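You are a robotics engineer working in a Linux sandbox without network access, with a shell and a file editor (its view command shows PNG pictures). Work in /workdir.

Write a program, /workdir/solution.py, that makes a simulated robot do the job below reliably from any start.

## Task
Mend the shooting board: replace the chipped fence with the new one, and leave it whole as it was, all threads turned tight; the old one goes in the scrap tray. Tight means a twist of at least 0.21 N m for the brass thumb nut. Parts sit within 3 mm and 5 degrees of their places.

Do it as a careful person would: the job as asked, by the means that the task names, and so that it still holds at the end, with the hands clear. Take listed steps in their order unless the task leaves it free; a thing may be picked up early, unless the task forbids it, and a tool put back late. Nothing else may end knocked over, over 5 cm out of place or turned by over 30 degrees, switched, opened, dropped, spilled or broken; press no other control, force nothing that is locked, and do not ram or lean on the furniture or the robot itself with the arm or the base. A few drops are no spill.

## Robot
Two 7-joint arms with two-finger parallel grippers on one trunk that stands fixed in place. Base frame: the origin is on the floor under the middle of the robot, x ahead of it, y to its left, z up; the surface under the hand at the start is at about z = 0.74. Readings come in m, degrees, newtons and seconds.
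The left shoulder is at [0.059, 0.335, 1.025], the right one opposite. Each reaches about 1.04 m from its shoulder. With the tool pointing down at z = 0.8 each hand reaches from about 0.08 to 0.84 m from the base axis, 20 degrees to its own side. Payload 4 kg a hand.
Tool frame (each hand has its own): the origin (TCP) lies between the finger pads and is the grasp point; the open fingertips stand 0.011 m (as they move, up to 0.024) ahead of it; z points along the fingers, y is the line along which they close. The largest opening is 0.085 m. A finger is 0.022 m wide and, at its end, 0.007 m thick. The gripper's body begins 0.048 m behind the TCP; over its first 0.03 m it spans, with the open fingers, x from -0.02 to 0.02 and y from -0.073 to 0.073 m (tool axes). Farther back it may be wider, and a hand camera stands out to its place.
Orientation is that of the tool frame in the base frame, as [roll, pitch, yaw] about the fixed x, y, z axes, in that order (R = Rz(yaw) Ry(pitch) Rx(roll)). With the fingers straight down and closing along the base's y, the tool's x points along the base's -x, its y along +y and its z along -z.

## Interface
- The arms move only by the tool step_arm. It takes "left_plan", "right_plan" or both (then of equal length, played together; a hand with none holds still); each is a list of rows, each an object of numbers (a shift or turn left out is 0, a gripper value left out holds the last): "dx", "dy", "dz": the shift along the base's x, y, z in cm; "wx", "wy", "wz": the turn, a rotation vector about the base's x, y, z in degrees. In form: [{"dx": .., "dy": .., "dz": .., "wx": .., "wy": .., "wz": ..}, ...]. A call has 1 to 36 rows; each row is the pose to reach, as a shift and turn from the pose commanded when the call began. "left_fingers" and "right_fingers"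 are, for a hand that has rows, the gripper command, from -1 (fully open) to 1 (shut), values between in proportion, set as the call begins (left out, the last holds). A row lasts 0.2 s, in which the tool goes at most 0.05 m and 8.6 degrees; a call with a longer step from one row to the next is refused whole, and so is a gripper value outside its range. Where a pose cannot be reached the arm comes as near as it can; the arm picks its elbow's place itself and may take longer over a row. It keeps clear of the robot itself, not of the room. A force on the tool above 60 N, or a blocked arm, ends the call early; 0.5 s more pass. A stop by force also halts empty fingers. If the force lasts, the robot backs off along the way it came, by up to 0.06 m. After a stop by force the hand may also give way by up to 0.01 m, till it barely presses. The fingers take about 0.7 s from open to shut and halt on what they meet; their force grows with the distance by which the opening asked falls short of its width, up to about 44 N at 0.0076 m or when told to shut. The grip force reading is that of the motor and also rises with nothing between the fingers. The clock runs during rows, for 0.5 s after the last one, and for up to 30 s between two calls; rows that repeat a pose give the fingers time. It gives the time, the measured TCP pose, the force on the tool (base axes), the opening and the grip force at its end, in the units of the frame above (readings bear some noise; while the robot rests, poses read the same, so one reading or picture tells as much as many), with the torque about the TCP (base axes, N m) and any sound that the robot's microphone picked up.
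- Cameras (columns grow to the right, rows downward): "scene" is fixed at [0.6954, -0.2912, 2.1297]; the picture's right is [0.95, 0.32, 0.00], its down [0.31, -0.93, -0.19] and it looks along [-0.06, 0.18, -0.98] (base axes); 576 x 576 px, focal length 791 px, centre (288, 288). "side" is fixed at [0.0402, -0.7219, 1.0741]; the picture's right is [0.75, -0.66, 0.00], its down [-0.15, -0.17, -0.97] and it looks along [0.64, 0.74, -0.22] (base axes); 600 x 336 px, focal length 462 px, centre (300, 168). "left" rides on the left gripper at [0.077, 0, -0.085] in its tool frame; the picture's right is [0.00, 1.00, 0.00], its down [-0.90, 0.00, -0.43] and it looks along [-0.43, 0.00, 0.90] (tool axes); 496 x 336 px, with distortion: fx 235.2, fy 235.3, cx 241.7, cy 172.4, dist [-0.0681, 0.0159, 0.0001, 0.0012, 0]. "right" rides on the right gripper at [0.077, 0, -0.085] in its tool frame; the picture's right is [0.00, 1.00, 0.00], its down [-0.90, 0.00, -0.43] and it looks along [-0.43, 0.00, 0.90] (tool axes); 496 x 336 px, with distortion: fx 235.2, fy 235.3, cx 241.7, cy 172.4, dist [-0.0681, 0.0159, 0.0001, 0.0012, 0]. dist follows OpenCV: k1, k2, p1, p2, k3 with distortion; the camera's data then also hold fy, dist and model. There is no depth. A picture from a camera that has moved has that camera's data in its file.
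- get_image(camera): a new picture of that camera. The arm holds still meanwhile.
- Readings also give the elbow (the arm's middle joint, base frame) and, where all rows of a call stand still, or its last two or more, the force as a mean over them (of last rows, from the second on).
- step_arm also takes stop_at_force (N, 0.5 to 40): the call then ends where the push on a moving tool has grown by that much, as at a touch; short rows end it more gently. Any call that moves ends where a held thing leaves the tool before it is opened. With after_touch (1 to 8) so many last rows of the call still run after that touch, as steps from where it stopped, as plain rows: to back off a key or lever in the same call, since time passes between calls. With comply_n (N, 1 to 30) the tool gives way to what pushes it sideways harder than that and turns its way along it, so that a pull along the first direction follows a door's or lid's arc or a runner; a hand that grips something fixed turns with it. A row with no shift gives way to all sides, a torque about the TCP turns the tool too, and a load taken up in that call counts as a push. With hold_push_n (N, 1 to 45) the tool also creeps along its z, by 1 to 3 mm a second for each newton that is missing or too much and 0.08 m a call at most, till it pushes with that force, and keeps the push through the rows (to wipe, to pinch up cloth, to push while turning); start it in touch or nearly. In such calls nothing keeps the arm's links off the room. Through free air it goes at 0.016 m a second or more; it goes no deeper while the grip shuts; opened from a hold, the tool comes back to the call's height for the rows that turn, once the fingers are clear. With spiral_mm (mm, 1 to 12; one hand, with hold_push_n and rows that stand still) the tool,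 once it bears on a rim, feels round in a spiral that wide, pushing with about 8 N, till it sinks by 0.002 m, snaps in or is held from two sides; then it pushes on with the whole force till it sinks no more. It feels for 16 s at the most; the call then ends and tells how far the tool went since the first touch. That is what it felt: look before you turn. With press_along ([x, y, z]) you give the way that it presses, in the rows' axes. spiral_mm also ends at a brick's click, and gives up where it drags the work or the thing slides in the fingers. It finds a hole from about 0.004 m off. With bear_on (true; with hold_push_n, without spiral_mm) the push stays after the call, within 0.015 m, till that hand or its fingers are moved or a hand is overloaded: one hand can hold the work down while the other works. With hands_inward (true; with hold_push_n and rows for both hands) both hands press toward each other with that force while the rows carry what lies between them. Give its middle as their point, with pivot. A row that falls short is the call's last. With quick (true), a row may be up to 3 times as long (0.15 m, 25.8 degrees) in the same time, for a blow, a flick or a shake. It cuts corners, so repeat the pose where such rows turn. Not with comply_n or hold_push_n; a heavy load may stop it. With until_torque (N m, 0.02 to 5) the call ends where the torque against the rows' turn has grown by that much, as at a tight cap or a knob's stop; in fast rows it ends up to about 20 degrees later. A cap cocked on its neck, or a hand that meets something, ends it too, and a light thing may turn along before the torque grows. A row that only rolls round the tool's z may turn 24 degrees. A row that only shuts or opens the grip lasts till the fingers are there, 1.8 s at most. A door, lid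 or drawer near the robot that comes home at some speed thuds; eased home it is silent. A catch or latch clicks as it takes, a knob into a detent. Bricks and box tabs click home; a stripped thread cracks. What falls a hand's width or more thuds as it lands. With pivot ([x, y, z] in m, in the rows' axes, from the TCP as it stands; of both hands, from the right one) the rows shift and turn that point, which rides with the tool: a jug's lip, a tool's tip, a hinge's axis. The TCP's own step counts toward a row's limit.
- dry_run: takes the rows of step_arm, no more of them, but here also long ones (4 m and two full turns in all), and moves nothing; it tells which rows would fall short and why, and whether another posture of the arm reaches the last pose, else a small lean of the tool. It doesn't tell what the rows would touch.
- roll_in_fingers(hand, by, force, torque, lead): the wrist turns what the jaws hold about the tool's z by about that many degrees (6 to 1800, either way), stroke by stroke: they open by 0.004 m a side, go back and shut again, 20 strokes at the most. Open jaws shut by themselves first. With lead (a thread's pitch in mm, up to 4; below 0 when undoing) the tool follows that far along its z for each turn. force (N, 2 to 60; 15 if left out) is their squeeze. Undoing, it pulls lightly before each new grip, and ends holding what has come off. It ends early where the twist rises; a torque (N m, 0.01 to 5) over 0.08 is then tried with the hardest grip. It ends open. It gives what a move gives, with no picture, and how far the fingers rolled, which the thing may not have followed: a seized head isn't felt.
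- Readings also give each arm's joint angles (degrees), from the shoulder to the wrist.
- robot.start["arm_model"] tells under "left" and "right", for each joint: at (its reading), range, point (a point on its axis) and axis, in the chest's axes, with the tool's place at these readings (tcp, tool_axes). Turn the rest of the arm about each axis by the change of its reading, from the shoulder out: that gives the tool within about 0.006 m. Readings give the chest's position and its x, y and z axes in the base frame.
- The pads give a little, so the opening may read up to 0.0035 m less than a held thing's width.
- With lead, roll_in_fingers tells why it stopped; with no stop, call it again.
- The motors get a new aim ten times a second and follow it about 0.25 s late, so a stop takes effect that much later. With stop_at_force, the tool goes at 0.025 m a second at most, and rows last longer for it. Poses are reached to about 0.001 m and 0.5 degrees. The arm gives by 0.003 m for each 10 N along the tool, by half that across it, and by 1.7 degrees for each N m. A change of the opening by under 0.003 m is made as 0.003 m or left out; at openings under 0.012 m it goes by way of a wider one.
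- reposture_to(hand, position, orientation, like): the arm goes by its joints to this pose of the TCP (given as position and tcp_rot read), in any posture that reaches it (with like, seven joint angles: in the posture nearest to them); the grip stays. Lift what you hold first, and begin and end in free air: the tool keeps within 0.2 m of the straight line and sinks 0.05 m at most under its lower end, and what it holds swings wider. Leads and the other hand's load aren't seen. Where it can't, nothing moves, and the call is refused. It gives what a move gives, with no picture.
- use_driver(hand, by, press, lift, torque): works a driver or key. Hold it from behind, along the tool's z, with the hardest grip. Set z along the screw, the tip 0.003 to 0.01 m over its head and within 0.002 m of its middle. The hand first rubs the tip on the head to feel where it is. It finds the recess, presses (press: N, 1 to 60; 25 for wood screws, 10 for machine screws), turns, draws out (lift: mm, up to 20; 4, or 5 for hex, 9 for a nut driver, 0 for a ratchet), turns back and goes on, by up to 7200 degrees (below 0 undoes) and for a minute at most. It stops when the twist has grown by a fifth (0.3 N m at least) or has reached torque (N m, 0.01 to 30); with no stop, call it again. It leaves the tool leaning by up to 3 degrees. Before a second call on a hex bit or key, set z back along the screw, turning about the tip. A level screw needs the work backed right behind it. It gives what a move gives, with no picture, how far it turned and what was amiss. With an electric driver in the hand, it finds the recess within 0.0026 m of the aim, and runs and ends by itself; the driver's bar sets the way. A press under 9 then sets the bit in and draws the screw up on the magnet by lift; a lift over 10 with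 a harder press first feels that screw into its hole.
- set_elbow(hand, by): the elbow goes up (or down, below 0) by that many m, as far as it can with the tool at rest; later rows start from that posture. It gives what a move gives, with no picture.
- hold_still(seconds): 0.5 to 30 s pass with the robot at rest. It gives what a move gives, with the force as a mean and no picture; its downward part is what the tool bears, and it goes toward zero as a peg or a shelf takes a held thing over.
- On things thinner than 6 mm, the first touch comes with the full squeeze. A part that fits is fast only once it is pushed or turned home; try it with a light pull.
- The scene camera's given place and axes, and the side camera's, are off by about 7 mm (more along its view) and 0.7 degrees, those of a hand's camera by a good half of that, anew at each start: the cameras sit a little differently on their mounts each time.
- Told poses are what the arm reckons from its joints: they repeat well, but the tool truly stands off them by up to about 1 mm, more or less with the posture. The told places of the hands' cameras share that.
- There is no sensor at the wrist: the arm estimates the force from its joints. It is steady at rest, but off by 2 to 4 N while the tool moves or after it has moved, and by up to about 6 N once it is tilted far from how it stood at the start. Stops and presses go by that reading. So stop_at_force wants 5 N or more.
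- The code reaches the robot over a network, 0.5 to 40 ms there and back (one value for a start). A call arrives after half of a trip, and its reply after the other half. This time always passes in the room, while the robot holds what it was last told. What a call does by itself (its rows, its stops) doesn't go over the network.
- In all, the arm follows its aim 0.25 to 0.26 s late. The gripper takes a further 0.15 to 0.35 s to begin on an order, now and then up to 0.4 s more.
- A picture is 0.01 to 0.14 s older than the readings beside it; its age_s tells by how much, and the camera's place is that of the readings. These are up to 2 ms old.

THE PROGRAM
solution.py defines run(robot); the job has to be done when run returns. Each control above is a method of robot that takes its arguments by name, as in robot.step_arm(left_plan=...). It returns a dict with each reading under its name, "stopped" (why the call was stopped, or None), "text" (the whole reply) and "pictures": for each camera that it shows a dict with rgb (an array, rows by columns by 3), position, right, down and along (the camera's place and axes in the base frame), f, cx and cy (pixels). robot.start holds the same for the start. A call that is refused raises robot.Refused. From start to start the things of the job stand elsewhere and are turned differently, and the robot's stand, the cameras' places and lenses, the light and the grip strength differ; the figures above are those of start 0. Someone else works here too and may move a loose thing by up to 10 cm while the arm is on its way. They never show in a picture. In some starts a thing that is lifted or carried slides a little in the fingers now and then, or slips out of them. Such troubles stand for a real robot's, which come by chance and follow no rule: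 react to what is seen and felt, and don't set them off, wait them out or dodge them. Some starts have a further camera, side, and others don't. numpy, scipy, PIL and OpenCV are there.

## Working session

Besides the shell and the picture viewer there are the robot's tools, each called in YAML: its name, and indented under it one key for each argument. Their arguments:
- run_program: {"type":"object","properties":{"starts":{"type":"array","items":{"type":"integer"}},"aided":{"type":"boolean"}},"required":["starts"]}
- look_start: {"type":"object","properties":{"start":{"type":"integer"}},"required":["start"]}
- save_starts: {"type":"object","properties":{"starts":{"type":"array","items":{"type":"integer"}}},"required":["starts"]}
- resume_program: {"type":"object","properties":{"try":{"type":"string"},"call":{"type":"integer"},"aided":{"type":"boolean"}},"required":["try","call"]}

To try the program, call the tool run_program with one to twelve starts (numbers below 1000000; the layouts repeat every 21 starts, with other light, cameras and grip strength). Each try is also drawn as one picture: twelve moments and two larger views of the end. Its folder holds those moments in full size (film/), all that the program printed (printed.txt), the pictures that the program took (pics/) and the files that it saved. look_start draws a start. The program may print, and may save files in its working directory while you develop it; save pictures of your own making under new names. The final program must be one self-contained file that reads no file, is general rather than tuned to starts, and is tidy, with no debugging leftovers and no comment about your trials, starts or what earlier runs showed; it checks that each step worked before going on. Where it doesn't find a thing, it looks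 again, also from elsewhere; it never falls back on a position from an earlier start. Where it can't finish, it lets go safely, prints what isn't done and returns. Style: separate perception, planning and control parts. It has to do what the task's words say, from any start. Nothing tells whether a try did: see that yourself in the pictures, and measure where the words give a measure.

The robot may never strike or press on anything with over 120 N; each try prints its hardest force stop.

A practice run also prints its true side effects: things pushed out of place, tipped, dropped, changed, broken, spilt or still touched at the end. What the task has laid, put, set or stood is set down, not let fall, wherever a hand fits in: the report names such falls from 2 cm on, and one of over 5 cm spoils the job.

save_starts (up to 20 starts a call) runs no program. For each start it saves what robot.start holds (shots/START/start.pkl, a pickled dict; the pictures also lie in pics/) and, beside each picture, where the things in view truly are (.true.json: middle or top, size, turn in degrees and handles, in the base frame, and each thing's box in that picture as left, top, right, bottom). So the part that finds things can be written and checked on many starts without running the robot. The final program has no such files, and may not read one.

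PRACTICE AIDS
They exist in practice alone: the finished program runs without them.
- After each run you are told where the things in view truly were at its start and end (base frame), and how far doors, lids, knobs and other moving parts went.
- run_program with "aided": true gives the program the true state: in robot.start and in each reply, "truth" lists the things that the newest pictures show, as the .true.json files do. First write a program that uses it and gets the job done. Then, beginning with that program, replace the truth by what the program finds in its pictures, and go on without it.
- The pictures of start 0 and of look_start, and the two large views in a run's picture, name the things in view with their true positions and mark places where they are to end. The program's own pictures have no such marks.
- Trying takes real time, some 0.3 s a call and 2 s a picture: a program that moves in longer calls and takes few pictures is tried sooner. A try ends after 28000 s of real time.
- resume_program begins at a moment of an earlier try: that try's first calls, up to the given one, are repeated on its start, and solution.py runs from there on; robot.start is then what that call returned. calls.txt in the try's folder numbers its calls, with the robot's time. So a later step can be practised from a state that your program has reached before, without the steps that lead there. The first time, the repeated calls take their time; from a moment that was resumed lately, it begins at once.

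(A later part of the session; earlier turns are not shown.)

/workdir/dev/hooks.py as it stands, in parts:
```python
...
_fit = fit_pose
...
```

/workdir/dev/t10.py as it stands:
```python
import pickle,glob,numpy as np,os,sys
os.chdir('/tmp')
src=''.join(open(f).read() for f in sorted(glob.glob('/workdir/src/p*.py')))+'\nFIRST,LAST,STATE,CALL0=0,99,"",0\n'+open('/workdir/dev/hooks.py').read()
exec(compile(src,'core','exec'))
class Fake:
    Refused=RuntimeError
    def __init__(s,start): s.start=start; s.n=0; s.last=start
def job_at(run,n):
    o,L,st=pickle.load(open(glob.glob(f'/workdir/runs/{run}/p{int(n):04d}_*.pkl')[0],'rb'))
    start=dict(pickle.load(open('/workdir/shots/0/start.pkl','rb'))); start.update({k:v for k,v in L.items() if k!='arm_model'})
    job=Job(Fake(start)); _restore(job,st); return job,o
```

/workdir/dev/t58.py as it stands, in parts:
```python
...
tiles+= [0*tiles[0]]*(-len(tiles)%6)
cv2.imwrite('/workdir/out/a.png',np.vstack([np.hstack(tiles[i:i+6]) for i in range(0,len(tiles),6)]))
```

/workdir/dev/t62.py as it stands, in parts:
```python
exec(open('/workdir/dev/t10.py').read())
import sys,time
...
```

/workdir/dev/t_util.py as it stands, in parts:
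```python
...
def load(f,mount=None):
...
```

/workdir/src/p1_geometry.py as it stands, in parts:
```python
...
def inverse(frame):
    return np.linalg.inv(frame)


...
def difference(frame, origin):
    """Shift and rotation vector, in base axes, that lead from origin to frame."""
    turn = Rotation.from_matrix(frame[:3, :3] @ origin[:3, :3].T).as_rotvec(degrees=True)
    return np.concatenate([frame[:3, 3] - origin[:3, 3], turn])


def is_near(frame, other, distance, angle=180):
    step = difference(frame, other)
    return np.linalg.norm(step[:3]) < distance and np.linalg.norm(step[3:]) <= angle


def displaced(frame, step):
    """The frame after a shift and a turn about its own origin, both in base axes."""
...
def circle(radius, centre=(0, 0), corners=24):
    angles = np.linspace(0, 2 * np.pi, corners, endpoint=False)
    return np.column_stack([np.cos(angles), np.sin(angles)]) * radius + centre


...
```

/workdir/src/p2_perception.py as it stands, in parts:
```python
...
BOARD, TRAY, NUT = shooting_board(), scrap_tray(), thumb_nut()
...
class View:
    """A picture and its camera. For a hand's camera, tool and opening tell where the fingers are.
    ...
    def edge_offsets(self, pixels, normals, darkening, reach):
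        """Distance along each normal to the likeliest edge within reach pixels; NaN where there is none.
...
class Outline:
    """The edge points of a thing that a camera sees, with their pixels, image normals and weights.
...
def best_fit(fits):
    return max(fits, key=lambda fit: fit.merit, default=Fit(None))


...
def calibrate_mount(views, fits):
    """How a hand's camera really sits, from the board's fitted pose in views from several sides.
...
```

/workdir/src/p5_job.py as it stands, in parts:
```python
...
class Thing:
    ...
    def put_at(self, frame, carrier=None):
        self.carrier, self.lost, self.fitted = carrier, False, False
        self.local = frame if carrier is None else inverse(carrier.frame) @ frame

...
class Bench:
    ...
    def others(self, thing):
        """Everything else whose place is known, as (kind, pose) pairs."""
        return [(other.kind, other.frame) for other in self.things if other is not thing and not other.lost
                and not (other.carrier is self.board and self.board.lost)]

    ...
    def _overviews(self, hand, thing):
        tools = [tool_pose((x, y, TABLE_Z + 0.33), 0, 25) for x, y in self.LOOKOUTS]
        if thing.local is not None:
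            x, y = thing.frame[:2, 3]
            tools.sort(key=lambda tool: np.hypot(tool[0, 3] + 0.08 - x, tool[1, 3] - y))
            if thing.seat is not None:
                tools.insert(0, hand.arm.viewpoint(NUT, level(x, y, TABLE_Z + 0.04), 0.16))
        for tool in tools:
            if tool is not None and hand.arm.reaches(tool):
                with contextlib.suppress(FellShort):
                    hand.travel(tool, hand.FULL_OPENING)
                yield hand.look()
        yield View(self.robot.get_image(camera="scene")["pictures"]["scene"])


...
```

```bash
cd /workdir && grep -n "mount" runs/048_start117/log.txt; sed -n 268,318p runs/048_start117/log.txt | cut -c1-230; echo; grep -h " mount " runs/04[3-8]_start*/log.txt | awk '{print $0}' | cut -c1-140 | sort -t[ -k2 | head -150 | awk 'NR%3==0'
```

```text
15:       mount [2.49, -0.42, 1.32, -0.2, 0.14, 0.06] [691.0, -114.8, 740.0] 0.13 misfit 0.4
16:       mount [2.49, -0.47, 1.31, -0.22, 0.14, 0.06] [691.0, -114.8, 740.0] 0.14 misfit 0.4
280:       mount [-5.93, 0.56, 5.13, 0.41, 1.0, 0.42] [692.5, -124.0, 740.0] -0.25 misfit 1.8
281:       mount [-7.95, 1.13, 5.21, 0.3, 1.38, 0.84] [691.5, -123.6, 740.0] -0.71 misfit 1.5
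 220 PIC right new[781,-425,752]/-158/0 bar[721,-251,779]/-90/0 nut[678,-115,780]/-39/0 nut[749,-115,780]/-37/0 chi[513,-166,765]/-104/8 board[690,-115,781]/-90/0 tray[695,147,756]/-90/0
       fit is_seen_at chipped fence s0.00 c0.00/0.00 m[721.5,-185.5,785.0] y0.1 t0 d[0.0,0.0,0.0,0.0,0.0,0.0]
       fit see_lying chipped fence s0.93 c0.99/0.16 m[514.1,-165.7,765.0] y165.7 t8 d[-0.1,-0.2,0.2,0.0,-0.1,0.1]
       fit settled chipped fence s0.33 c0.95/0.21 m[508.5,-164.4,753.4] y166.1 t0 d[0.8,-0.5,1.4,-0.0,-0.1,0.4]
==== lay the chipped fence in the scrap tray at call 220 t=445 real=500
 221 448s r _inject<travel<park n11 p[384.0,-334.3,1036.0] h-0 e[-0.1,-0.2,0.5,-0.1,0.0,-0.2] F[0.8,0.1,-0.4] Tz0.09 o85.3/0 q[5,14,8,93,-1,87,2]  
 222 453s l _inject<travel<calibrate n20 p[666.0,10.0,890.5] h226 e[-0.1,0.6,-0.5,0.1,-0.2,0.0] F[-0.2,-0.3,-1.2] Tz0.01 o85.3/0 q[22,63,-21,31,19,86,100]  
 223 PIC left new[781,-425,752]/-158/0 bar[721,-251,779]/-90/0 nut[678,-115,780]/-39/0 nut[749,-115,780]/-37/0 chi[513,-166,765]/-104/8 board[690,-115,781]/-90/0 tray[695,147,756]/-90/0
 224 457s l _inject<travel<calibrate n16 p[608.8,-33.5,891.1] h-34 e[-0.2,0.1,0.1,-0.2,0.3,0.0] F[-0.2,-0.4,0.1] Tz0.1 o85.3/0 q[31,56,-4,44,3,79,-1]  
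 225 PIC left new[781,-425,752]/-158/0 bar[721,-251,779]/-90/0 nut[678,-115,780]/-39/0 nut[749,-115,780]/-37/0 chi[513,-166,765]/-104/8 board[690,-115,781]/-90/0 tray[695,147,756]/-90/0
 226 461s l _inject<travel<calibrate n16 p[591.0,-102.4,890.8] h66 e[0.3,0.1,-0.2,-0.0,-0.1,-0.3] F[-0.2,0.3,-0.4] Tz0.1 o85.3/0 q[42,61,13,32,-11,86,-101]  
 227 PIC left new[781,-425,752]/-158/0 bar[721,-251,779]/-90/0 nut[678,-115,780]/-39/0 nut[749,-115,780]/-37/0 chi[513,-166,765]/-104/8 board[690,-115,781]/-90/0 tray[695,147,756]/-90/0
       mount [-5.93, 0.56, 5.13, 0.41, 1.0, 0.42] [692.5, -124.0, 740.0] -0.25 misfit 1.8
       mount [-7.95, 1.13, 5.21, 0.3, 1.38, 0.84] [691.5, -123.6, 740.0] -0.71 misfit 1.5
 228 465s l _inject<travel<find n10 p[695.8,148.3,891.8] h0 e[0.4,0.7,-0.2,0.0,0.0,0.3] F[0.3,-0.9,-0.6] Tz0.2 o85.3/0 q[16,56,0,43,0,80,-15]  
 229 PIC left new[781,-425,752]/-158/0 bar[721,-251,779]/-90/0 nut[678,-115,780]/-39/0 nut[749,-115,780]/-37/0 chi[513,-166,765]/-104/8 tray[695,147,756]/-90/0 board[690,-115,781]/-90/0
       fit see_lying scrap tray s0.96 c0.82/0.00 m[693.8,147.0,741.9] y-0.1 t1 d[-1.6,-0.8,-14.1,-0.7,-0.1,-0.2]
 230 468s l _inject<travel<find n12 p[513.4,-166.4,835.8] h-14 e[-0.7,-0.7,-0.2,0.3,-0.2,0.0] F[1.0,-1.6,0.2] Tz0.04 o64.4/0 q[47,61,-1,43,1,75,-33]  
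 231 PIC left new[781,-425,752]/-158/0 bar[721,-251,779]/-90/0 nut[678,-115,780]/-39/0 nut[749,-115,780]/-37/0 chi[513,-166,765]/-104/8 board[690,-115,781]/-90/0 tray[695,147,756]/-90/0
       fit is_seen_at chipped fence s0.00 c0.00/0.00 m[720.7,-193.9,784.0] y-0.7 t0 d[0.0,0.0,0.0,0.0,0.0,0.0]
       fit see_lying chipped fence s0.40 c0.82/0.15 m[514.1,-164.0,762.8] y165.8 t8 d[-0.1,1.7,-2.2,0.0,0.2,0.1]
       fit settled chipped fence s0.55 c0.83/0.18 m[509.9,-162.3,753.9] y166.4 t0 d[1.0,0.7,1.9,-0.1,-0.4,0.6]
       fit settled chipped fence s0.38 c0.85/0.18 m[511.9,-162.6,751.3] y166.5 t0 d[-0.5,-0.1,-0.7,-0.1,-0.4,0.8]
       discover chipped fence s0.91 c0.99/0.17 m[512.0,-162.4,750.8] y165.7 t8 2.0s
 232 470s l _inject<travel<find n2 p[511.7,-162.0,823.0] h-14 e[-0.3,0.4,1.2,0.2,-0.1,0.1] F[0.9,-1.6,-1.8] Tz0.14 o64.4/0 q[47,61,-1,46,1,72,-33]  
 233 PIC left new[781,-425,752]/-158/0 bar[721,-251,779]/-90/0 nut[678,-115,780]/-39/0 nut[749,-115,780]/-37/0 chi[513,-166,765]/-104/8 board[690,-115,781]/-90/0 tray[695,147,756]/-90/0
       fit is_seen_at chipped fence s0.00 c0.00/0.00 m[720.7,-193.9,784.0] y-0.7 t0 d[0.0,0.0,0.0,0.0,0.0,0.0]
       fit see_lying chipped fence s0.90 c0.99/0.17 m[511.9,-162.2,750.5] y165.6 t8 d[-0.1,0.1,-0.3,-0.0,-0.0,-0.1]
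       fit settled chipped fence s0.36 c0.85/0.18 m[511.5,-162.4,751.9] y166.3 t0 d[-1.1,-0.1,-0.1,0.0,-0.1,0.7]
 234 471s l _inject<travel<find n2 p[512.3,-162.3,821.0] h-15 e[0.4,-0.1,-0.5,-0.1,0.0,-0.2] F[1.1,-1.8,-1.0] Tz0.13 o64.4/0 q[46,61,-1,46,1,72,-33]  
 235 PIC left new[781,-425,752]/-158/0 bar[721,-251,779]/-90/0 nut[678,-115,780]/-39/0 nut[749,-115,780]/-37/0 chi[513,-166,765]/-104/8 board[690,-115,781]/-90/0 tray[695,147,756]/-90/0
       fit is_seen_at chipped fence s0.00 c0.00/0.00 m[720.7,-193.9,784.0] y-0.7 t0 d[0.0,0.0,0.0,0.0,0.0,0.0]
       fit see_lying chipped fence s0.91 c1.00/0.15 m[511.1,-162.0,749.8] y165.6 t8 d[-0.8,0.3,-0.7,0.0,0.1,0.0]
       fit settled chipped fence s0.52 c0.83/0.16 m[510.5,-162.3,753.4] y166.3 t0 d[-1.6,-0.2,1.4,-0.1,-0.3,0.7]
 236 472s l _inject<travel<reach_down n2 p[510.8,-161.6,810.5] h-15 e[-0.3,0.4,0.6,-0.1,0.0,-0.2] F[0.9,-1.6,-1.0] Tz-0.07 o56.5/0 q[46,61,-1,47,1,70,-33]  
 237 474s l _inject<move<reach_down n10 p[511.2,-161.7,765.0] h-14 e[0.1,0.3,-0.4,0.0,0.1,0.1] F[-0.6,-0.2,0.1] Tz0.15 o56.5/0 q[46,64,-1,49,1,65,-33]  
 238 476s l _inject<set_fingers<grip n1 p[510.9,-162.3,764.9] h-14 e[-0.2,-0.3,-0.5,0.0,-0.0,0.1] F[-0.6,-0.2,0.5] Tz0.24 o37.4/38 q[46,64,-1,49,1,65,-33]  
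 239 476s l _inject<lift<take n1 p[510.9,-162.4,764.8] h-14 e[0.0,-0.1,-0.6,0.0,-0.0,0.1] F[-0.8,-0.2,0.7] Tz0.26 o37.4/38 q[47,64,-1,49,1,65,-33]  
 240 479s l _inject<move<lift n11 p[511.1,-162.3,815.1] h-14 e[0.2,0.0,0.0,0.0,0.1,0.1] F[0.9,-0.4,0.1] Tz0.15 o37.4/38 q[46,61,-1,47,1,71,-33]  
 241 PIC left new[781,-425,752]/-158/0 bar[721,-251,779]/-90/0 nut[678,-115,780]/-39/0 nut[749,-115,780]/-37/0 chi[513,-163,815]/-104/8 board[690,-115,781]/-90/0 tray[695,147,756]/-90/0
       fit see_load chipped fence s0.20 c0.59/0.43 m[511.8,-162.8,800.8] y165.6 t8 d[0.6,-0.4,0.8,-0.0,0.0,0.0]
 242 481s l _inject<move<lift n4 p[510.8,-161.9,825.4] h-14 e[-0.1,0.4,0.3,0.0,0.1,0.1] F[0.2,-0.5,-0.7] Tz0.13 o37.4/38 q[46,61,-1,46,1,72,-33]  
 243 PIC left new[781,-425,752]/-158/0 bar[721,-251,779]/-90/0 nut[678,-115,780]/-39/0 nut[749,-115,780]/-37/0 chi[513,-162,826]/-104/8 board[690,-115,781]/-90/0 tray[695,147,756]/-90/0
       fit see_load chipped fence s0.20 c0.66/0.40 m[511.7,-161.7,811.4] y165.8 t8 d[0.8,0.2,1.1,0.0,0.2,0.2]
 244 483s l _inject<move<lift n4 p[511.1,-162.7,835.2] h-14 e[0.2,-0.4,0.1,0.0,0.1,0.1] F[0.1,-0.2,0.0] Tz0.11 o37.4/38 q[46,60,-1,45,1,74,-33]  
 245 PIC left new[781,-425,752]/-158/0 bar[721,-251,779]/-90/0 nut[678,-115,780]/-39/0 nut[749,-115,780]/-37/0 chi[513,-163,835]/-104/8 board[690,-115,781]/-90/0 tray[695,147,756]/-90/0
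       fit see_load chipped fence s0.21 c0.64/0.38 m[512.0,-162.6,821.1] y165.7 t8 d[0.9,0.2,1.1,-0.1,-0.1,0.1]
 246 485s l _inject<travel<scrap n6 p[514.6,-164.1,834.9] h-45 e[0.5,0.4,-0.3,-0.2,0.1,0.2] F[-0.6,0.2,-2.0] Tz0.12 o37.4/38 q[45,65,-6,34,5,83,-4]  
 247 489s l _inject<travel<scrap n19 p[695.3,144.4,833.2] h-45 e[0.1,-1.0,0.4,0.3,0.1,-0.1] F[-0.4,-0.1,-3.1] Tz0.0 o37.4/38 q[16,67,-5,30,8,88,25]  
 248 492s l _inject<travel<carry_over n9 p[695.1,146.7,808.7] h-4 e[-0.7,0.0,0.3,-0.0,-0.0,0.0] F[-0.5,-2.0,-1.3] Tz0.16 o37.4/38 q[14,68,-1,33,0,85,-11]  
#### injected drop of chipped fence ['travel', 'carry_over', 'scrap']

       mount [-0.11, 1.17, -2.28, -0.2, 0.14, 0.06] [692.2, -64.0, 740.0] -0.29 misfit 0.4
       mount [-0.16, 0.33, -0.64, -0.18, 0.04, 0.02] [638.0, -65.5, 740.0] 0.35 misfit 0.3
       mount [-0.27, -1.48, 1.18, 0.19, -0.23, -0.1] [689.5, -113.6, 740.0] 0.57 misfit 0.3
       mount [-0.31, 2.6, -4.51, -0.12, -0.19, -0.08] [640.3, 84.3, 740.0] 0.32 misfit 0.3
       mount [-0.45, -0.62, -0.08, 0.34, 0.33, 0.15] [689.5, -115.7, 740.0] -0.23 misfit 0.6
       mount [-0.57, 1.98, 0.7, -0.15, -0.31, -0.14] [640.6, 34.3, 740.0] 0.55 misfit 0.5
       mount [-0.83, 1.08, -8.32, 0.07, 0.12, 0.05] [590.2, 33.7, 740.0] -0.14 misfit 0.3
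       mount [-1.09, -1.68, 3.24, -0.29, -0.06, -0.11] [690.7, -115.1, 740.0] -0.13 misfit 0.5
       mount [-1.38, -1.24, -3.87, -0.23, -0.06, -0.06] [640.5, -114.2, 740.0] -0.12 misfit 0.5
       mount [-1.48, 0.78, 7.16, 0.16, -0.1, -0.05] [589.2, 36.3, 740.0] 0.42 misfit 0.3
       mount [-1.88, 1.35, -9.56, -0.51, -0.14, -0.07] [639.6, -66.1, 740.0] 0.02 misfit 0.5
       mount [-2.28, 1.37, -9.31, -0.53, -0.05, -0.03] [639.7, -65.8, 740.0] -0.03 misfit 3.0
       mount [-2.71, 3.27, -2.78, -0.38, -0.2, -0.09] [642.0, 85.3, 740.0] 0.36 misfit 0.4
       mount [-3.95, 4.62, 2.76, -0.08, -0.1, -0.05] [690.0, -116.4, 740.0] 0.27 misfit 0.3
       mount [-5.93, 0.56, 5.13, 0.41, 1.0, 0.42] [692.5, -124.0, 740.0] -0.25 misfit 1.8
       mount [0.05, -1.94, -1.8, 0.14, -0.06, -0.04] [689.9, -17.0, 740.0] -0.2 misfit 0.6
       mount [0.12, -0.84, 1.44, 0.25, -0.19, -0.09] [688.4, -63.5, 740.0] -0.12 misfit 0.3
       mount [0.25, -0.19, 1.43, 0.16, -0.41, -0.18] [590.3, 36.0, 740.0] 0.02 misfit 0.4
       mount [0.36, -0.18, 1.47, 0.16, -0.43, -0.19] [590.3, 36.0, 740.0] 0.04 misfit 0.4
       mount [0.58, 1.25, -1.98, -0.17, 0.36, 0.16] [641.0, -65.9, 740.0] 0.13 misfit 0.4
       mount [0.68, -4.57, 2.68, 0.11, 0.12, 0.09] [689.8, -67.1, 740.0] -0.22 misfit 0.7
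       mount [0.87, 3.19, 1.43, -0.15, -0.01, -0.01] [590.4, 34.8, 740.0] -0.08 misfit 0.4
       mount [1.02, 4.45, -1.68, -0.08, 0.06, 0.03] [690.3, -65.3, 740.0] 0.41 misfit 0.4
       mount [1.16, 1.09, -0.39, 0.41, -0.14, -0.06] [589.4, -64.4, 740.0] -0.25 misfit 0.3
       mount [1.3, 3.49, 6.9, 0.27, -0.22, -0.1] [590.0, 35.5, 740.0] -0.23 misfit 0.6
       mount [1.34, 0.26, 3.7, -0.02, -0.33, -0.16] [639.6, -66.2, 740.0] 0.08 misfit 0.5
       mount [1.46, -2.7, 1.18, -0.03, 0.04, 0.02] [589.2, 36.1, 740.0] 0.1 misfit 0.3
       mount [1.5, -0.47, -2.79, -0.19, 0.32, 0.1] [689.8, -115.6, 740.0] 0.11 misfit 0.4
       mount [1.61, -9.22, 0.95, 0.04, -0.49, 0.12] [689.9, -64.6, 740.0] -0.07 misfit 2.4
       mount [1.66, -1.96, 1.93, 0.1, -0.17, -0.08] [590.5, 34.2, 740.0] -0.1 misfit 0.2
       mount [1.69, 1.89, 4.89, -0.27, -0.23, -0.11] [640.3, -14.1, 740.0] 0.14 misfit 0.4
       mount [1.77, 1.57, -0.6, 0.12, -0.03, -0.02] [639.8, -65.0, 740.0] -0.11 misfit 0.3
       mount [1.8, -0.87, -0.03, 0.13, -0.01, -0.01] [690.9, -15.3, 740.0] 0.07 misfit 0.4
       mount [1.99, -2.76, -3.13, -0.08, 0.21, 0.1] [690.2, -64.1, 740.0] -0.08 misfit 0.3
       mount [2.07, 0.81, -0.83, -0.22, -0.04, -0.02] [590.6, 34.0, 740.0] 0.03 misfit 0.4
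       mount [2.28, 3.4, 3.92, 0.07, -0.1, -0.05] [639.4, -113.4, 740.0] -0.1 misfit 0.2
       mount [2.48, 0.07, -8.65, 0.32, -0.29, -0.08] [690.3, -66.5, 740.0] -0.11 misfit 0.8
       mount [2.49, -0.47, 1.31, -0.22, 0.14, 0.06] [691.0, -114.8, 740.0] 0.14 misfit 0.4
       mount [3.16, -1.99, -8.48, 0.11, -0.02, 0.0] [689.8, -64.7, 740.0] 0.1 misfit 1.1
       mount [3.24, 1.9, -4.81, 0.28, 0.28, 0.13] [588.1, 36.1, 740.0] 0.13 misfit 0.4
       mount [3.4, 0.52, 3.27, 0.22, 0.3, 0.14] [638.9, -64.2, 740.0] -0.12 misfit 0.3
       mount [3.88, 2.91, -1.34, -0.23, 0.27, 0.13] [591.4, 34.9, 740.0] -0.14 misfit 0.6
       mount [4.92, -0.18, 4.63, 0.26, 0.15, 0.07] [638.9, 84.1, 740.0] -0.28 misfit 0.6
       mount [6.17, 0.52, 2.56, 0.13, -0.01, -0.0] [640.8, -63.6, 740.0] 0.25 misfit 0.3
```

```bash
cd /workdir && cat > dev/t63.py <<'E'
import glob,re,numpy as np,os
rows=[]
for d in sorted(glob.glob('/workdir/runs/0[3-4]*_start*')):
    if not os.path.exists(d+'/log.txt'): continue
    m=[(eval(a),eval(b),float(c),float(e)) for a,b,c,e in re.findall(r'mount (\[.*?\]) (\[.*?\]) (\S+) misfit (\S+)',open(d+'/log.txt').read())]
    if len(m)>=4:
        r,l=m[1],m[-1]
        rows.append((np.hypot(r[1][0]-l[1][0],r[1][1]-l[1][1]),r[2]-l[2],r[3],l[3],len(m),os.path.basename(d),[x[3] for x in m]))
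rows.sort(reverse=True)
print(len(rows))
for r in rows[:12]: print(np.round(r[:5],2),r[5:])
print('by misfit')
for r in sorted(rows,key=lambda r:-max(r[2:4]))[:12]: print(np.round(r[:5],2),r[5:])
print(np.percentile([r[0] for r in rows],[50,90,99]))
E
python3 dev/t63.py; cat > dev/t64.py <<'E'
exec(open('/workdir/dev/t10.py').read())
import sys
run=sys.argv[1]; name=sys.argv[2]; calls=sys.argv[3:]
ims=[]
for n in calls:
    job,o=job_at(run,n); b=job.bench; h=getattr(job,name).hand
    pic=o['pictures'][name]
    view=View(pic,np.eye(4),h.frame,h.opening,h.table_tone)
    offset=0.007
    guesses=[displaced(b.board.frame,(x*offset,y*offset,0)) for x in (-1,0,1) for y in (-1,0,1)]
    fits=[_fit(view,BOARD,g,(0.008,0.008,0.005,0.8,0.8,3),b.others(b.board)) for g in guesses]
    for f in fits: print(n,round(f.support,2),round(f.lengthwise_support,2),round(f.colour,2),round(f.spill,2),np.round(difference(f.frame,b.board.frame)*_MM,1),np.round(np.sqrt(np.diag(f.covariance))*_MM,2))
    fit=best_fit(fits)
    ol=Outline(view,BOARD,fit.frame,b.others(b.board))
    off=view.edge_offsets(ol.pixels,ol.normals,ol.creases,2)
    on=np.isfinite(off)&(np.abs(np.nan_to_num(off))<0.9)
    im=cv2.resize(pic['rgb'][...,::-1].copy(),None,fx=1.6,fy=1.6,interpolation=cv2.INTER_CUBIC)
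    for p,k,l in zip(ol.pixels,on,ol.lengthwise):
        cv2.circle(im,tuple(np.rint((p+0.5)*1.6-0.5).astype(int)),1,((0,255,0) if l else (255,255,0)) if k else ((0,0,255) if l else (255,0,255)),-1)
    ims.append(im)
while len(ims)%2: ims.append(ims[0]*0)
cv2.imwrite('/workdir/out/a.png',np.vstack([np.hstack(ims[i:i+2]) for i in range(0,len(ims),2)]))
E
python3 dev/t64.py 048_start117 left 223 225 227
```

```text
108
[8.81 0.85 0.4  1.5  4.  ] ('048_start117', [0.4, 0.4, 1.8, 1.5])
[ 3.92 -0.07  0.4   0.7   4.  ] ('047_start132', [0.4, 0.4, 0.5, 0.7])
[ 3.48 -0.27  0.5   0.4   4.  ] ('038_start96', [2.8, 0.5, 1.3, 0.4])
[ 3.36 -0.25  0.5   0.5   4.  ] ('042_start96', [3.0, 0.5, 0.9, 0.5])
[ 3.32 -0.4   0.4   0.3   4.  ] ('033_start79', [0.4, 0.4, 2.2, 0.3])
[3.1  0.53 0.4  0.2  4.  ] ('033_start78', [0.4, 0.4, 0.2, 0.2])
[ 3.08 -0.4   0.3   0.3   4.  ] ('038_start80', [0.3, 0.3, 0.3, 0.3])
[ 3.07 -0.21  0.5   0.6   4.  ] ('041_start96', [2.6, 0.5, 0.9, 0.6])
[ 3.01 -0.15  0.5   0.6   4.  ] ('034_start96', [3.1, 0.5, 0.6, 0.6])
[ 3.   -0.41  0.3   0.4   4.  ] ('033_start80', [0.3, 0.3, 0.4, 0.4])
[ 2.93 -0.02  0.3   0.3   4.  ] ('038_start89', [0.4, 0.3, 0.3, 0.3])
[ 2.92 -0.38  0.3   0.3   4.  ] ('042_start80', [0.3, 0.3, 0.3, 0.3])
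by misfit
[ 1.77 -0.06  0.3   1.6   4.  ] ('033_start77', [1.0, 0.3, 1.2, 1.6])
[8.81 0.85 0.4  1.5  4.  ] ('048_start117', [0.4, 0.4, 1.8, 1.5])
[ 1.64 -0.12  1.    1.3   4.  ] ('032_start62', [1.0, 1.0, 0.8, 1.3])
[ 0.64 -0.18  0.3   1.2   4.  ] ('045_start140', [0.3, 0.3, 1.1, 1.2])
[ 2.21 -0.55  0.5   1.    4.  ] ('033_start75', [0.5, 0.5, 1.9, 1.0])
[1.86 0.02 1.   0.7  6.  ] ('037_start117', [1.0, 1.0, 5.7, 3.1, 6.6, 0.7])
[ 2.48 -0.3   0.2   0.9   4.  ] ('044_start146', [0.2, 0.2, 2.4, 0.9])
[1.8 0.1 0.5 0.9 4. ] ('034_start90', [0.6, 0.5, 0.8, 0.9])
[ 1.34 -0.62  0.6   0.9   4.  ] ('042_start88', [0.6, 0.6, 1.2, 0.9])
[1.2  0.51 0.3  0.9  4.  ] ('042_start93', [0.3, 0.3, 0.7, 0.9])
[0.51 0.12 0.4  0.9  4.  ] ('032_start69', [0.4, 0.4, 1.0, 0.9])
[ 2.69 -0.54  0.2   0.8   4.  ] ('048_start114', [1.3, 0.2, 0.5, 0.8])
[1.86010752 2.92266833 3.8895224 ]
223 0.85 0.97 1.0 0.0 [-3.4 -1.6 -9.4  0.1  0.2 -0.1] [0.35 0.51 0.86 0.27 0.49 0.22]
223 0.84 0.98 1.0 0.0 [-3.4 -1.6 -9.5  0.1  0.2 -0.1] [0.36 0.55 0.93 0.28 0.53 0.23]
223 0.75 0.75 0.84 0.0 [-4.4 17.9 -8.1  0.2  0.3 -0.1] [0.37 0.63 0.88 0.28 0.43 0.23]
223 0.86 0.86 0.99 0.0 [-3.2 -9.5  9.7 -0.9 -0.3 -0.3] [0.41 0.48 0.82 0.3  0.46 0.22]
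223 0.86 0.86 0.99 0.0 [-3.2 -9.5  9.6 -0.9 -0.3 -0.3] [0.42 0.52 0.88 0.31 0.49 0.23]
223 0.64 0.64 0.84 0.0 [-2.9  9.2  9.4 -0.7 -0.2  0. ] [0.49 0.64 0.88 0.33 0.47 0.28]
223 0.54 0.86 0.76 0.33 [ 8.  -5.2 -0.2 -0.7  0.4 -0. ] [0.39 0.57 0.98 0.3  0.49 0.22]
223 0.52 0.86 0.76 0.33 [ 8.  -5.2 -0.3 -0.7  0.4 -0. ] [0.4  0.59 1.02 0.3  0.5  0.23]
223 0.48 0.66 0.64 0.31 [ 8.1 14.3 -0.5 -0.5  0.4  0.2] [0.45 0.67 0.96 0.29 0.42 0.23]
225 0.35 0.88 0.96 0.0 [-5.6 -7.3 -2.5  0.   0.3 -0.2] [0.4  0.71 1.85 0.59 0.32 0.17]
225 0.41 0.9 0.97 0.0 [-6.3 -6.5 -3.5 -0.1  0.1 -0.3] [0.42 0.66 2.01 0.64 0.34 0.17]
225 0.37 0.75 0.86 0.0 [-5.2  7.4 -0.6 -0.   0.1 -0.6] [0.4  0.63 1.97 0.65 0.36 0.18]
225 0.9 0.95 0.99 0.0 [ 0.7 -7.8 -1.5 -0.   0.1 -0.3] [0.36 0.66 2.08 0.66 0.3  0.14]
225 0.89 0.94 0.99 0.0 [ 0.2 -6.6 -3.4 -0.1  0.1 -0.3] [0.34 0.63 2.01 0.68 0.31 0.15]
225 0.77 0.77 0.86 0.0 [ 0.6  8.  -1.8  0.   0.3 -0.3] [0.34 0.68 1.91 0.65 0.32 0.14]
225 0.9 0.95 0.99 0.0 [ 0.7 -7.9 -1.4 -0.1  0.1 -0.3] [0.36 0.71 2.1  0.67 0.3  0.14]
225 0.91 0.95 0.99 0.0 [ 0.6 -7.8 -1.6 -0.   0.1 -0.3] [0.31 0.58 1.74 0.56 0.27 0.13]
225 0.75 0.75 0.86 0.0 [ 0.6  8.  -1.7 -0.   0.3 -0.3] [0.34 0.68 1.96 0.67 0.33 0.15]
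227 0.07 0.07 0.98 0.0 [-2.3 -6.9 -7.8 -0.4  0.2 -0.1] [0.43 3.57 1.39 0.24 0.66 0.18]
227 0.23 0.23 0.99 0.0 [-2.2  2.3 -8.1 -0.4  0.1 -0.2] [0.4  2.72 1.3  0.24 0.62 0.18]
227 0.23 0.23 0.98 0.0 [-2.2  2.9 -7.9 -0.5  0.1 -0.2] [0.35 2.44 1.13 0.24 0.55 0.19]
227 0.16 0.16 0.93 0.0 [-0.2 -6.4 -1.4 -0.3 -0.5 -0.1] [0.36 1.62 1.11 0.34 0.52 0.19]
227 0.23 0.23 0.98 0.0 [-0.1  2.  -5.1  0.6 -0.4 -0.1] [0.29 2.27 0.97 0.33 0.46 0.15]
227 0.23 0.23 0.99 0.0 [ -0.1  -0.4 -10.6  -0.5  -0.   -0.2] [0.19 1.68 0.57 0.18 0.35 0.13]
227 0.27 0.27 0.92 0.0 [  2.4 -10.9   0.    0.3   0.2  -0.4] [0.3  1.25 0.9  0.38 0.49 0.17]
227 0.05 0.05 0.97 0.0 [ 2.3 -0.3 -0.6 -0.1  0.  -0.3] [0.34 3.34 1.2  0.62 0.6  0.22]
227 0.21 0.22 0.99 0.0 [ 1.9  7.3 -2.4 -0.1 -0.1 -0.3] [0.32 2.41 1.09 0.62 0.57 0.21]
```

View /workdir/out/a.png

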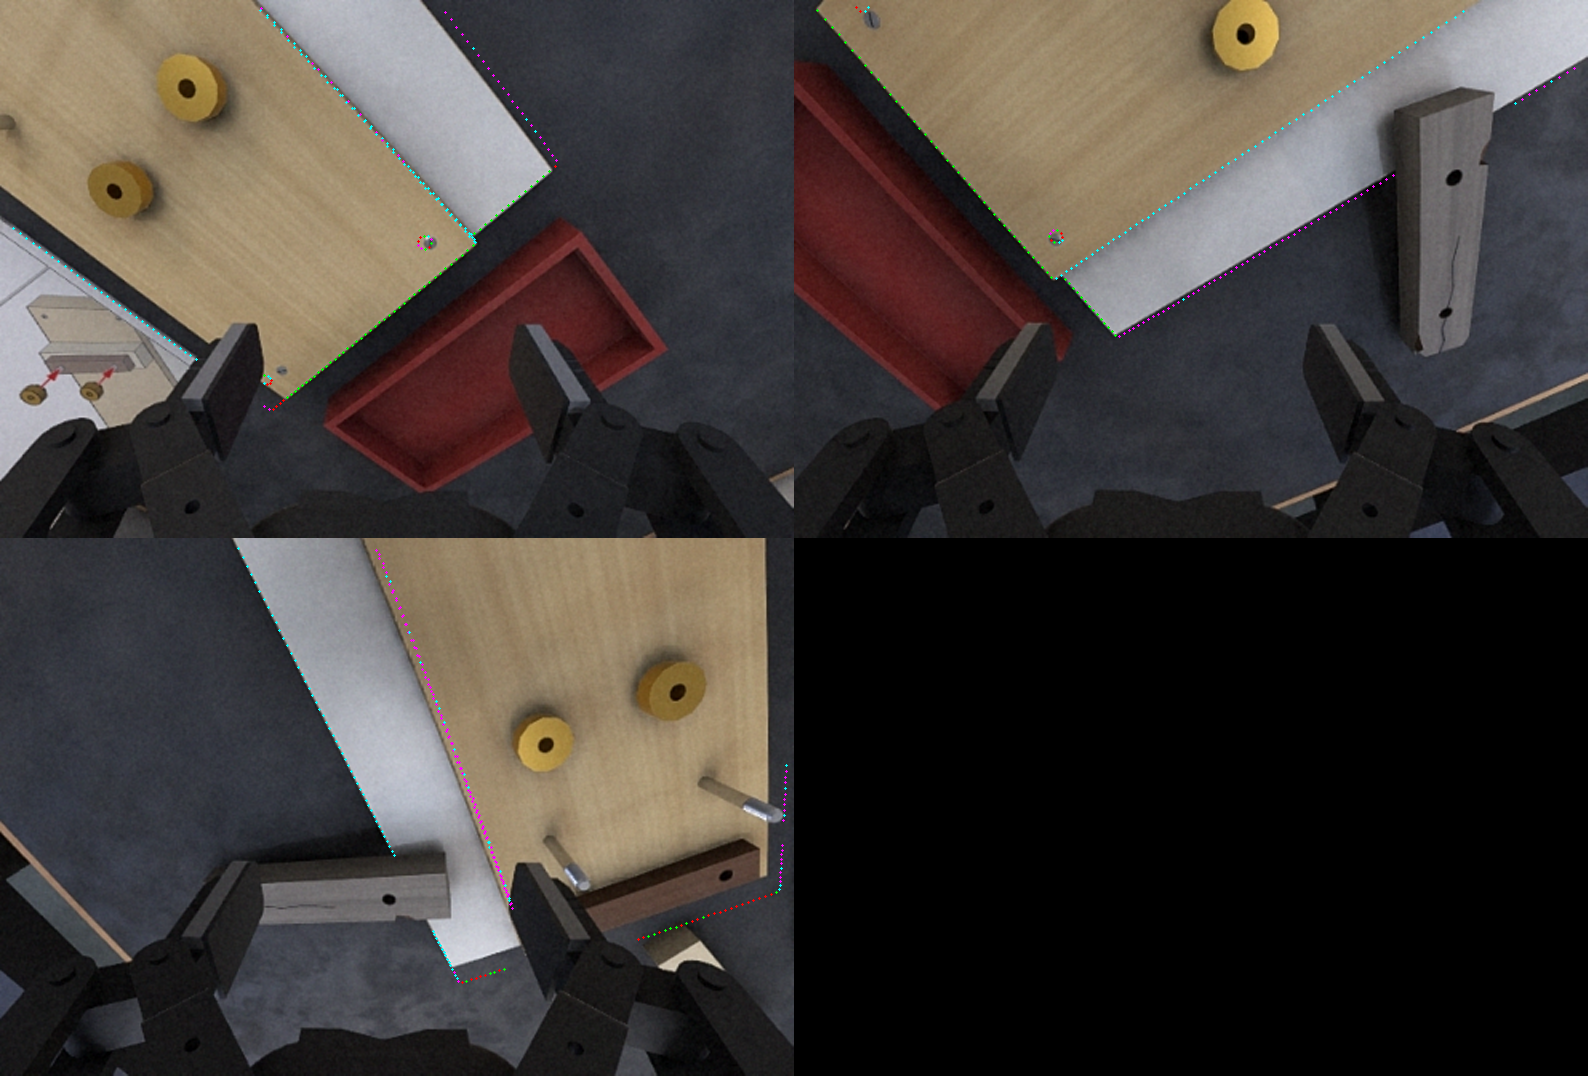

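```bash
cd /workdir && nproc && cat > dev/t65.py <<'E'
# collect calibration sets: (run, hand, [calls], final mount, board)
import glob,re,os,pickle
sets=[];seen=set()
for d in sorted(glob.glob('/workdir/runs/0[3-4]*_start*'),reverse=True):
    if not os.path.exists(d+'/log.txt'): continue
    L=open(d+'/log.txt').read().split('\n'); pics=[]; k=0
    for i,l in enumerate(L):
        m=re.match(r'\s*(\d+) PIC (\w+)',l)
        if m: pics.append((int(m[1]),m[2]))
        m=re.match(r'\s+mount (\[.*?\]) (\[.*?\]) (\S+) misfit (\S+)',l)
        if m and not L[i+1].strip().startswith('mount'):
            calls=[c for c,_ in pics[-3:]]; hand=pics[-1][1]
            if all(glob.glob(f'{d}/p{c:04d}_*.pkl') for c in calls):
                key=(d.split('_')[-1],hand,round(float(m[4]),1) if float(m[4])>0.85 else 0)
                if key in seen: continue
                seen.add(key); sets.append((os.path.basename(d),hand,calls,eval(m[1]),eval(m[2]),float(m[3]),float(m[4])))
print(len(sets)); pickle.dump(sets,open('/workdir/out/calsets.pkl','wb'))
print([ (s[0],s[1],s[6]) for s in sets if s[6]>0.85])
E
python3 dev/t65.py
```

```text
2
142
[('048_start117', 'left', 1.5), ('045_start140', 'left', 1.2), ('044_start146', 'left', 0.9), ('042_start93', 'left', 0.9), ('042_start88', 'left', 0.9), ('037_start117', 'right', 1.0), ('037_start117', 'left', 3.1), ('034_start90', 'left', 0.9), ('033_start77', 'left', 1.6), ('033_start75', 'left', 1.0), ('032_start69', 'left', 0.9), ('032_start62', 'right', 1.0), ('032_start62', 'left', 1.3)]
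```

```bash
cd /workdir && cat > dev/t66.py <<'E'
exec(open('/workdir/dev/t10.py').read())
import time,sys
fit_pose=_fit; calibrate_mount=_cal
SP=(0.008,0.008,0.005,0.8,0.8,3)
def old(views,frame,others_at):
    for offset in (0.007,0.003):
        guesses=[displaced(frame,(x*offset,y*offset,0)) for x in (-1,0,1) for y in (-1,0,1)]
        fits=[best_fit(fit_pose(v,BOARD,g,SP,others_at(frame)) for g in guesses) for v in views]
        mount,frame,misfit=calibrate_mount(views,fits)
        for v in views: v.camera=v.told@mount
    return mount,frame,misfit,fits,0
def readings(view,guess,others):
    fits=[fit_pose(view,BOARD,displaced(guess,0.008*np.array(s)),SP,others) for s in itertools.product((-1,0,1),repeat=3)]
    best=[]
    while fits and len(best)<3:
        best.append(best_fit(fits)); fits=[f for f in fits if not is_near(f.frame,best[-1].frame,0.004)]
    return best
def new(views,guess,others_at):
    R=[[(v,f) for f in readings(v,guess,others_at(guess))] for v in views]
    trials=sorted((p for a,b in itertools.combinations(R,2) for p in itertools.product(a,b)),key=lambda p:-sum(f.merit for _,f in p))
    res=[]
    for n,pair in enumerate(trials):
        for v in views: v.camera=v.told
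        mount,frame,_=calibrate_mount(*zip(*pair))
        for _ in range(2):
            for v in views: v.camera=v.told@mount
            fits=[fit_pose(v,BOARD,frame,SP,others_at(frame)) for v in views]
            mount,frame,misfit=calibrate_mount(views,fits)
        res.append((sum(f.merit for f in fits)-0.1*misfit,mount,frame,misfit,fits))
        if min(f.support for f in fits)>0.8 and misfit<1: break
    r=max(res,key=lambda r:r[0])
    return (*r[1:],n)
sets=pickle.load(open('/workdir/out/calsets.pkl','rb'))
part,parts,noise=int(sys.argv[1]),int(sys.argv[2]),float(sys.argv[3])
only=sys.argv[4:] 
for k,(run,name,calls,m0,b0,y0,mis0) in enumerate(sets):
    if k%parts!=part or only and run not in only: continue
    rng=np.random.default_rng(k)
    jobs=[job_at(run,n) for n in calls]; job=jobs[0][0]; b=job.bench
    guess=b.board.frame.copy()
    def others_at(frame): b.board.put_at(frame); return b.others(b.board)
    true=displaced(np.eye(4),np.array(m0)/_MM)
    err=displaced(np.eye(4),noise*rng.normal(size=6)*[0.0025,0.0025,0.005,0.25,0.25,0.15]) if noise else true
    out=f'{run} {name:5s}'
    for method in (old,new):
        views=[]
        for j,o in jobs:
            h=getattr(j,name).hand; v=View(o['pictures'][name],np.eye(4),h.frame,h.opening,h.table_tone)
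            v.told=v.told@true@inverse(err); v.camera=v.told; views.append(v)
        t=time.time(); mount,frame,misfit,fits,n=method(views,guess,others_at)
        d=difference(mount,err)*_MM
        out+=f' | {np.linalg.norm(d[:3]):5.1f}mm {np.linalg.norm(d[3:]):.2f} b{np.hypot(*(frame[:2,3]*1e3-b0[:2])):4.1f} mis{misfit:.1f} '+'/'.join(f'{f.support:.2f}' for f in fits)+f' n{n} {time.time()-t:.0f}s'
    print(out,flush=True)
E
(python3 dev/t66.py 0 2 0 > out/cal0.txt 2>&1 &) ; timeout 570 python3 dev/t66.py 1 2 0 > out/cal1.txt 2>&1; sleep 5; cat out/cal0.txt out/cal1.txt | wc -l; cat out/cal0.txt out/cal1.txt | awk '{ if ($0 !~ /n0 [0-9]+s$/ || $11+0>1 || $12+0>1) print }' | cut -c1-200
```

```text
142
044_start146 left  |   0.0mm 0.00 b 0.0 mis0.9 0.98/0.95/0.78 n0 1s |   0.1mm 0.05 b 0.1 mis0.6 0.97/0.95/0.92 n8 4s
042_start96 left  |   0.0mm 0.01 b 0.0 mis0.5 0.92/0.97/0.38 n0 1s |   0.0mm 0.01 b 0.0 mis0.5 0.92/0.97/0.40 n26 7s
042_start90 left  |   0.0mm 0.01 b 0.0 mis0.7 0.99/0.99/0.85 n0 1s |   1.1mm 0.14 b 0.3 mis1.2 0.97/0.99/0.85 n26 7s
042_start88 left  |   0.0mm 0.01 b 0.0 mis0.9 0.98/0.98/1.00 n0 1s |   0.0mm 0.01 b 0.0 mis0.9 0.98/0.98/1.00 n2 2s
037_start117 right |   0.0mm 0.00 b 0.0 mis1.0 1.00/0.96/0.96 n0 1s |   0.0mm 0.00 b 0.0 mis1.0 1.00/0.97/0.96 n26 6s
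034_start90 left  |   0.0mm 0.01 b 0.0 mis0.9 1.00/0.99/0.73 n0 1s |   1.1mm 0.16 b 0.3 mis1.3 0.96/0.99/0.87 n26 7s
033_start79 left  |   0.0mm 0.01 b 0.0 mis0.4 0.99/0.98/0.25 n0 1s |   0.9mm 0.11 b 0.2 mis1.3 0.96/0.98/0.35 n26 7s
033_start77 left  |   0.0mm 0.01 b 0.0 mis1.6 0.99/0.99/0.85 n0 1s |   0.2mm 0.03 b 0.1 mis1.1 0.99/0.99/0.93 n26 7s
033_start75 left  |   0.0mm 0.00 b 0.0 mis1.0 0.85/0.97/0.30 n0 1s |   2.1mm 0.47 b 1.1 mis0.5 0.90/0.97/0.96 n5 3s
033_start74 left  |   0.0mm 0.00 b 0.0 mis0.6 0.99/0.99/0.58 n0 1s |   0.1mm 0.02 b 0.0 mis0.7 0.99/0.98/0.99 n4 3s
032_start69 left  |   0.0mm 0.01 b 0.0 mis0.9 1.00/1.00/0.96 n0 1s |   1.1mm 0.15 b 0.3 mis1.0 0.99/1.00/0.96 n23 6s
048_start121 left  |   0.0mm 0.00 b 0.0 mis0.4 0.92/0.96/0.33 n0 1s |   0.0mm 0.01 b 0.0 mis0.5 0.92/0.96/0.37 n26 7s
048_start119 left  |   0.0mm 0.00 b 0.0 mis0.8 0.85/0.99/0.44 n0 1s |   1.6mm 0.21 b 0.5 mis1.4 0.98/0.99/0.94 n26 7s
048_start117 left  |   0.0mm 0.01 b 0.1 mis1.5 0.87/0.91/0.16 n0 1s |  16.2mm 1.80 b 7.3 mis0.3 0.96/0.98/0.33 n26 7s
048_start114 left  |   0.0mm 0.00 b 0.0 mis0.8 1.00/0.97/0.75 n0 1s |   0.2mm 0.03 b 0.0 mis0.7 1.00/0.97/0.85 n11 5s
045_start146 left  |   0.0mm 0.00 b 0.0 mis0.8 0.98/0.96/0.80 n0 1s |   0.1mm 0.05 b 0.1 mis0.7 0.98/0.96/0.92 n9 4s
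045_start140 left  |   0.0mm 0.01 b 0.0 mis1.2 0.98/0.98/0.75 n0 1s |   0.1mm 0.01 b 0.1 mis1.3 0.97/0.96/0.85 n26 7s
045_start138 left  |   0.0mm 0.00 b 0.1 mis0.6 0.96/0.97/1.00 n0 1s |   2.1mm 0.39 b 1.1 mis1.0 0.96/0.97/0.93 n26 7s
042_start117 left  |   0.0mm 0.00 b 0.0 mis0.2 0.98/0.97/0.17 n0 1s |   0.1mm 0.02 b 0.0 mis0.2 0.94/0.96/0.35 n26 7s
037_start117 left  |   0.0mm 0.00 b 0.0 mis3.1 0.83/0.92/0.33 n0 1s |  11.9mm 2.39 b 6.6 mis0.3 0.98/0.98/0.15 n26 7s
032_start62 left  |   0.0mm 0.01 b 0.0 mis1.3 0.99/1.00/0.83 n0 1s |   0.2mm 0.06 b 0.1 mis0.9 0.98/0.99/0.91 n25 7s
```

```bash
cd /workdir && python3 - <<'E'
s=open('dev/t66.py').read()
a=s.index('def readings'); b=s.index('sets=pickle')
s=s[:a]+'''def readings(view,guess,others,offset):
    fits=[fit_pose(view,BOARD,displaced(guess,offset*np.array(s)),SP,others) for s in itertools.product((-1,0,1),repeat=3)]
    best=[]
    while fits and len(best)<3:
        best.append(best_fit(fits)); fits=[f for f in fits if not is_near(f.frame,best[-1].frame,0.004)]
    return best
def new(views,guess,others_at):
    R=[[(v,f) for f in readings(v,guess,others_at(guess),0.008)] for v in views]
    starts=[calibrate_mount(*zip(*p)) for a,b in itertools.combinations(R,2) for p in itertools.product(a,b)]
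    res=[]
    for mount,frame,_ in starts:
        for v in views: v.camera=v.told@mount
        fits=[fit_pose(v,BOARD,frame,SP,others_at(frame)) for v in views]
        mount,frame,misfit=calibrate_mount(views,fits)
        res.append((sum(f.merit for f in fits)-0.1*misfit,mount,frame))
    _,mount,frame=max(res,key=lambda r:r[0])
    for v in views: v.camera=v.told@mount
    fits=[readings(v,frame,others_at(frame),0.003)[0] for v in views]
    mount,frame,misfit=calibrate_mount(views,fits)
    return mount,frame,misfit,fits,0
'''+s[b:]
s=s.replace("    true=displaced","    if run.endswith('start117') and name=='left': m0,b0=REF\n    true=displaced").replace("sets=pickle","REF=pickle.load(open('/workdir/out/ref117.pkl','rb')) if os.path.exists('/workdir/out/ref117.pkl') else ([0]*6,[690,-115,740])\nsets=pickle")
s=s.replace("    print(out,flush=True)","    print(out,np.round(difference(mount,np.eye(4))*_MM,2) if only else '',np.round(frame[:2,3]*1e3,1) if only else '',flush=True)")
open('dev/t66.py','w').write(s)
E
python3 dev/t66.py 0 1 0 048_start117 042_start117 037_start117 045_start138 033_start75
```

```text
048_start117 right |   0.0mm 0.01 b 0.0 mis0.4 1.00/0.96/0.95 n0 1s |   0.0mm 0.01 b 0.0 mis0.4 1.00/0.96/0.95 n0 6s [ 2.48 -0.47  1.31 -0.22  0.14  0.06] [ 691.  -114.8]
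048_start117 left  |   9.6mm 1.64 b 8.7 mis1.5 0.87/0.91/0.16 n0 1s |   9.7mm 0.22 b 1.4 mis0.2 0.97/0.98/0.15 n0 6s [-0.03  4.88 -8.44  0.11 -0.17 -0.09] [ 690.3 -116.4]
045_start138 right |   0.0mm 0.01 b 0.0 mis0.6 1.00/0.94/0.97 n0 1s |   0.0mm 0.01 b 0.0 mis0.6 1.00/0.94/0.97 n0 6s [-0.51 -0.6  -0.09  0.34  0.35  0.16] [ 689.5 -115.7]
045_start138 left  |   0.0mm 0.00 b 0.1 mis0.6 0.96/0.97/1.00 n0 1s |   0.0mm 0.01 b 0.0 mis0.6 0.96/0.97/1.00 n0 7s [  2.69  -0.7  -14.6    0.25  -0.04  -0.19] [ 689.8 -115.2]
042_start117 left  |  10.0mm 0.25 b 1.3 mis0.2 0.98/0.97/0.17 n0 1s |  10.0mm 0.25 b 1.3 mis0.3 0.98/0.96/0.15 n0 7s [ 0.34  4.83 -8.78  0.08 -0.2  -0.12] [ 690.5 -116.2]
037_start117 right |   0.0mm 0.00 b 0.0 mis1.0 1.00/0.96/0.96 n0 1s |   0.0mm 0.00 b 0.0 mis1.0 1.00/0.96/0.96 n0 6s [ 2.92 -0.77  2.13 -0.18  0.04  0.02] [ 691.6 -114.8]
037_start117 left  |   9.1mm 2.26 b 7.7 mis3.1 0.83/0.92/0.33 n0 1s |  10.4mm 0.20 b 1.0 mis0.3 0.98/0.98/0.15 n0 6s [-0.11  5.17 -8.98  0.1  -0.15 -0.08] [ 690.4 -115.9]
033_start75 right |   0.0mm 0.01 b 0.1 mis0.5 1.00/0.94/0.97 n0 1s |   0.0mm 0.01 b 0.1 mis0.5 1.00/0.98/0.97 n0 6s [ 3.59  1.9  -4.76  0.46  0.08  0.03] [ 691.5 -115.8]
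033_start75 left  |   0.0mm 0.00 b 0.0 mis1.0 0.85/0.97/0.30 n0 1s |   0.0mm 0.02 b 0.0 mis1.0 0.87/0.97/0.33 n0 6s [7.16 1.43 5.8  0.28 0.14 0.2 ] [ 689.3 -115.7]
```

```bash
cd /workdir && python3 - <<'E'
import pickle
pickle.dump(([0.1,4.9,-8.7,0.1,-0.18,-0.1],[690.4,-116.2,740]),open('out/ref117.pkl','wb'))
s=open('dev/t66.py').read()
s=s.replace('''        for v in views: v.camera=v.told@mount
        fits=[fit_pose(v,BOARD,frame,SP,others_at(frame)) for v in views]
        mount,frame,misfit=calibrate_mount(views,fits)
        res''','''        for _ in range(2):
            for v in views: v.camera=v.told@mount
            fits=[fit_pose(v,BOARD,frame,SP,others_at(frame)) for v in views]
            mount,frame,misfit=calibrate_mount(views,fits)
        res''')
open('dev/t66.py','w').write(s)
E
export OMP_NUM_THREADS=1 OPENBLAS_NUM_THREADS=1
(python3 dev/t66.py 0 2 1.3 > out/cal0.txt 2>&1 &) ; python3 dev/t66.py 1 2 1.3 > out/cal1.txt 2>&1; sleep 20; cat out/cal0.txt out/cal1.txt | wc -l; cat out/cal0.txt out/cal1.txt | tr -d 'b' | sed 's/mm//g' | awk '{ if ($4+0>1 || $12+0>1) print }' | cut -c1-200
```

```text
Still running in the background as job /tmp/bash_jobs.1000/b1ad9c5801a2 (pid 17149).
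```

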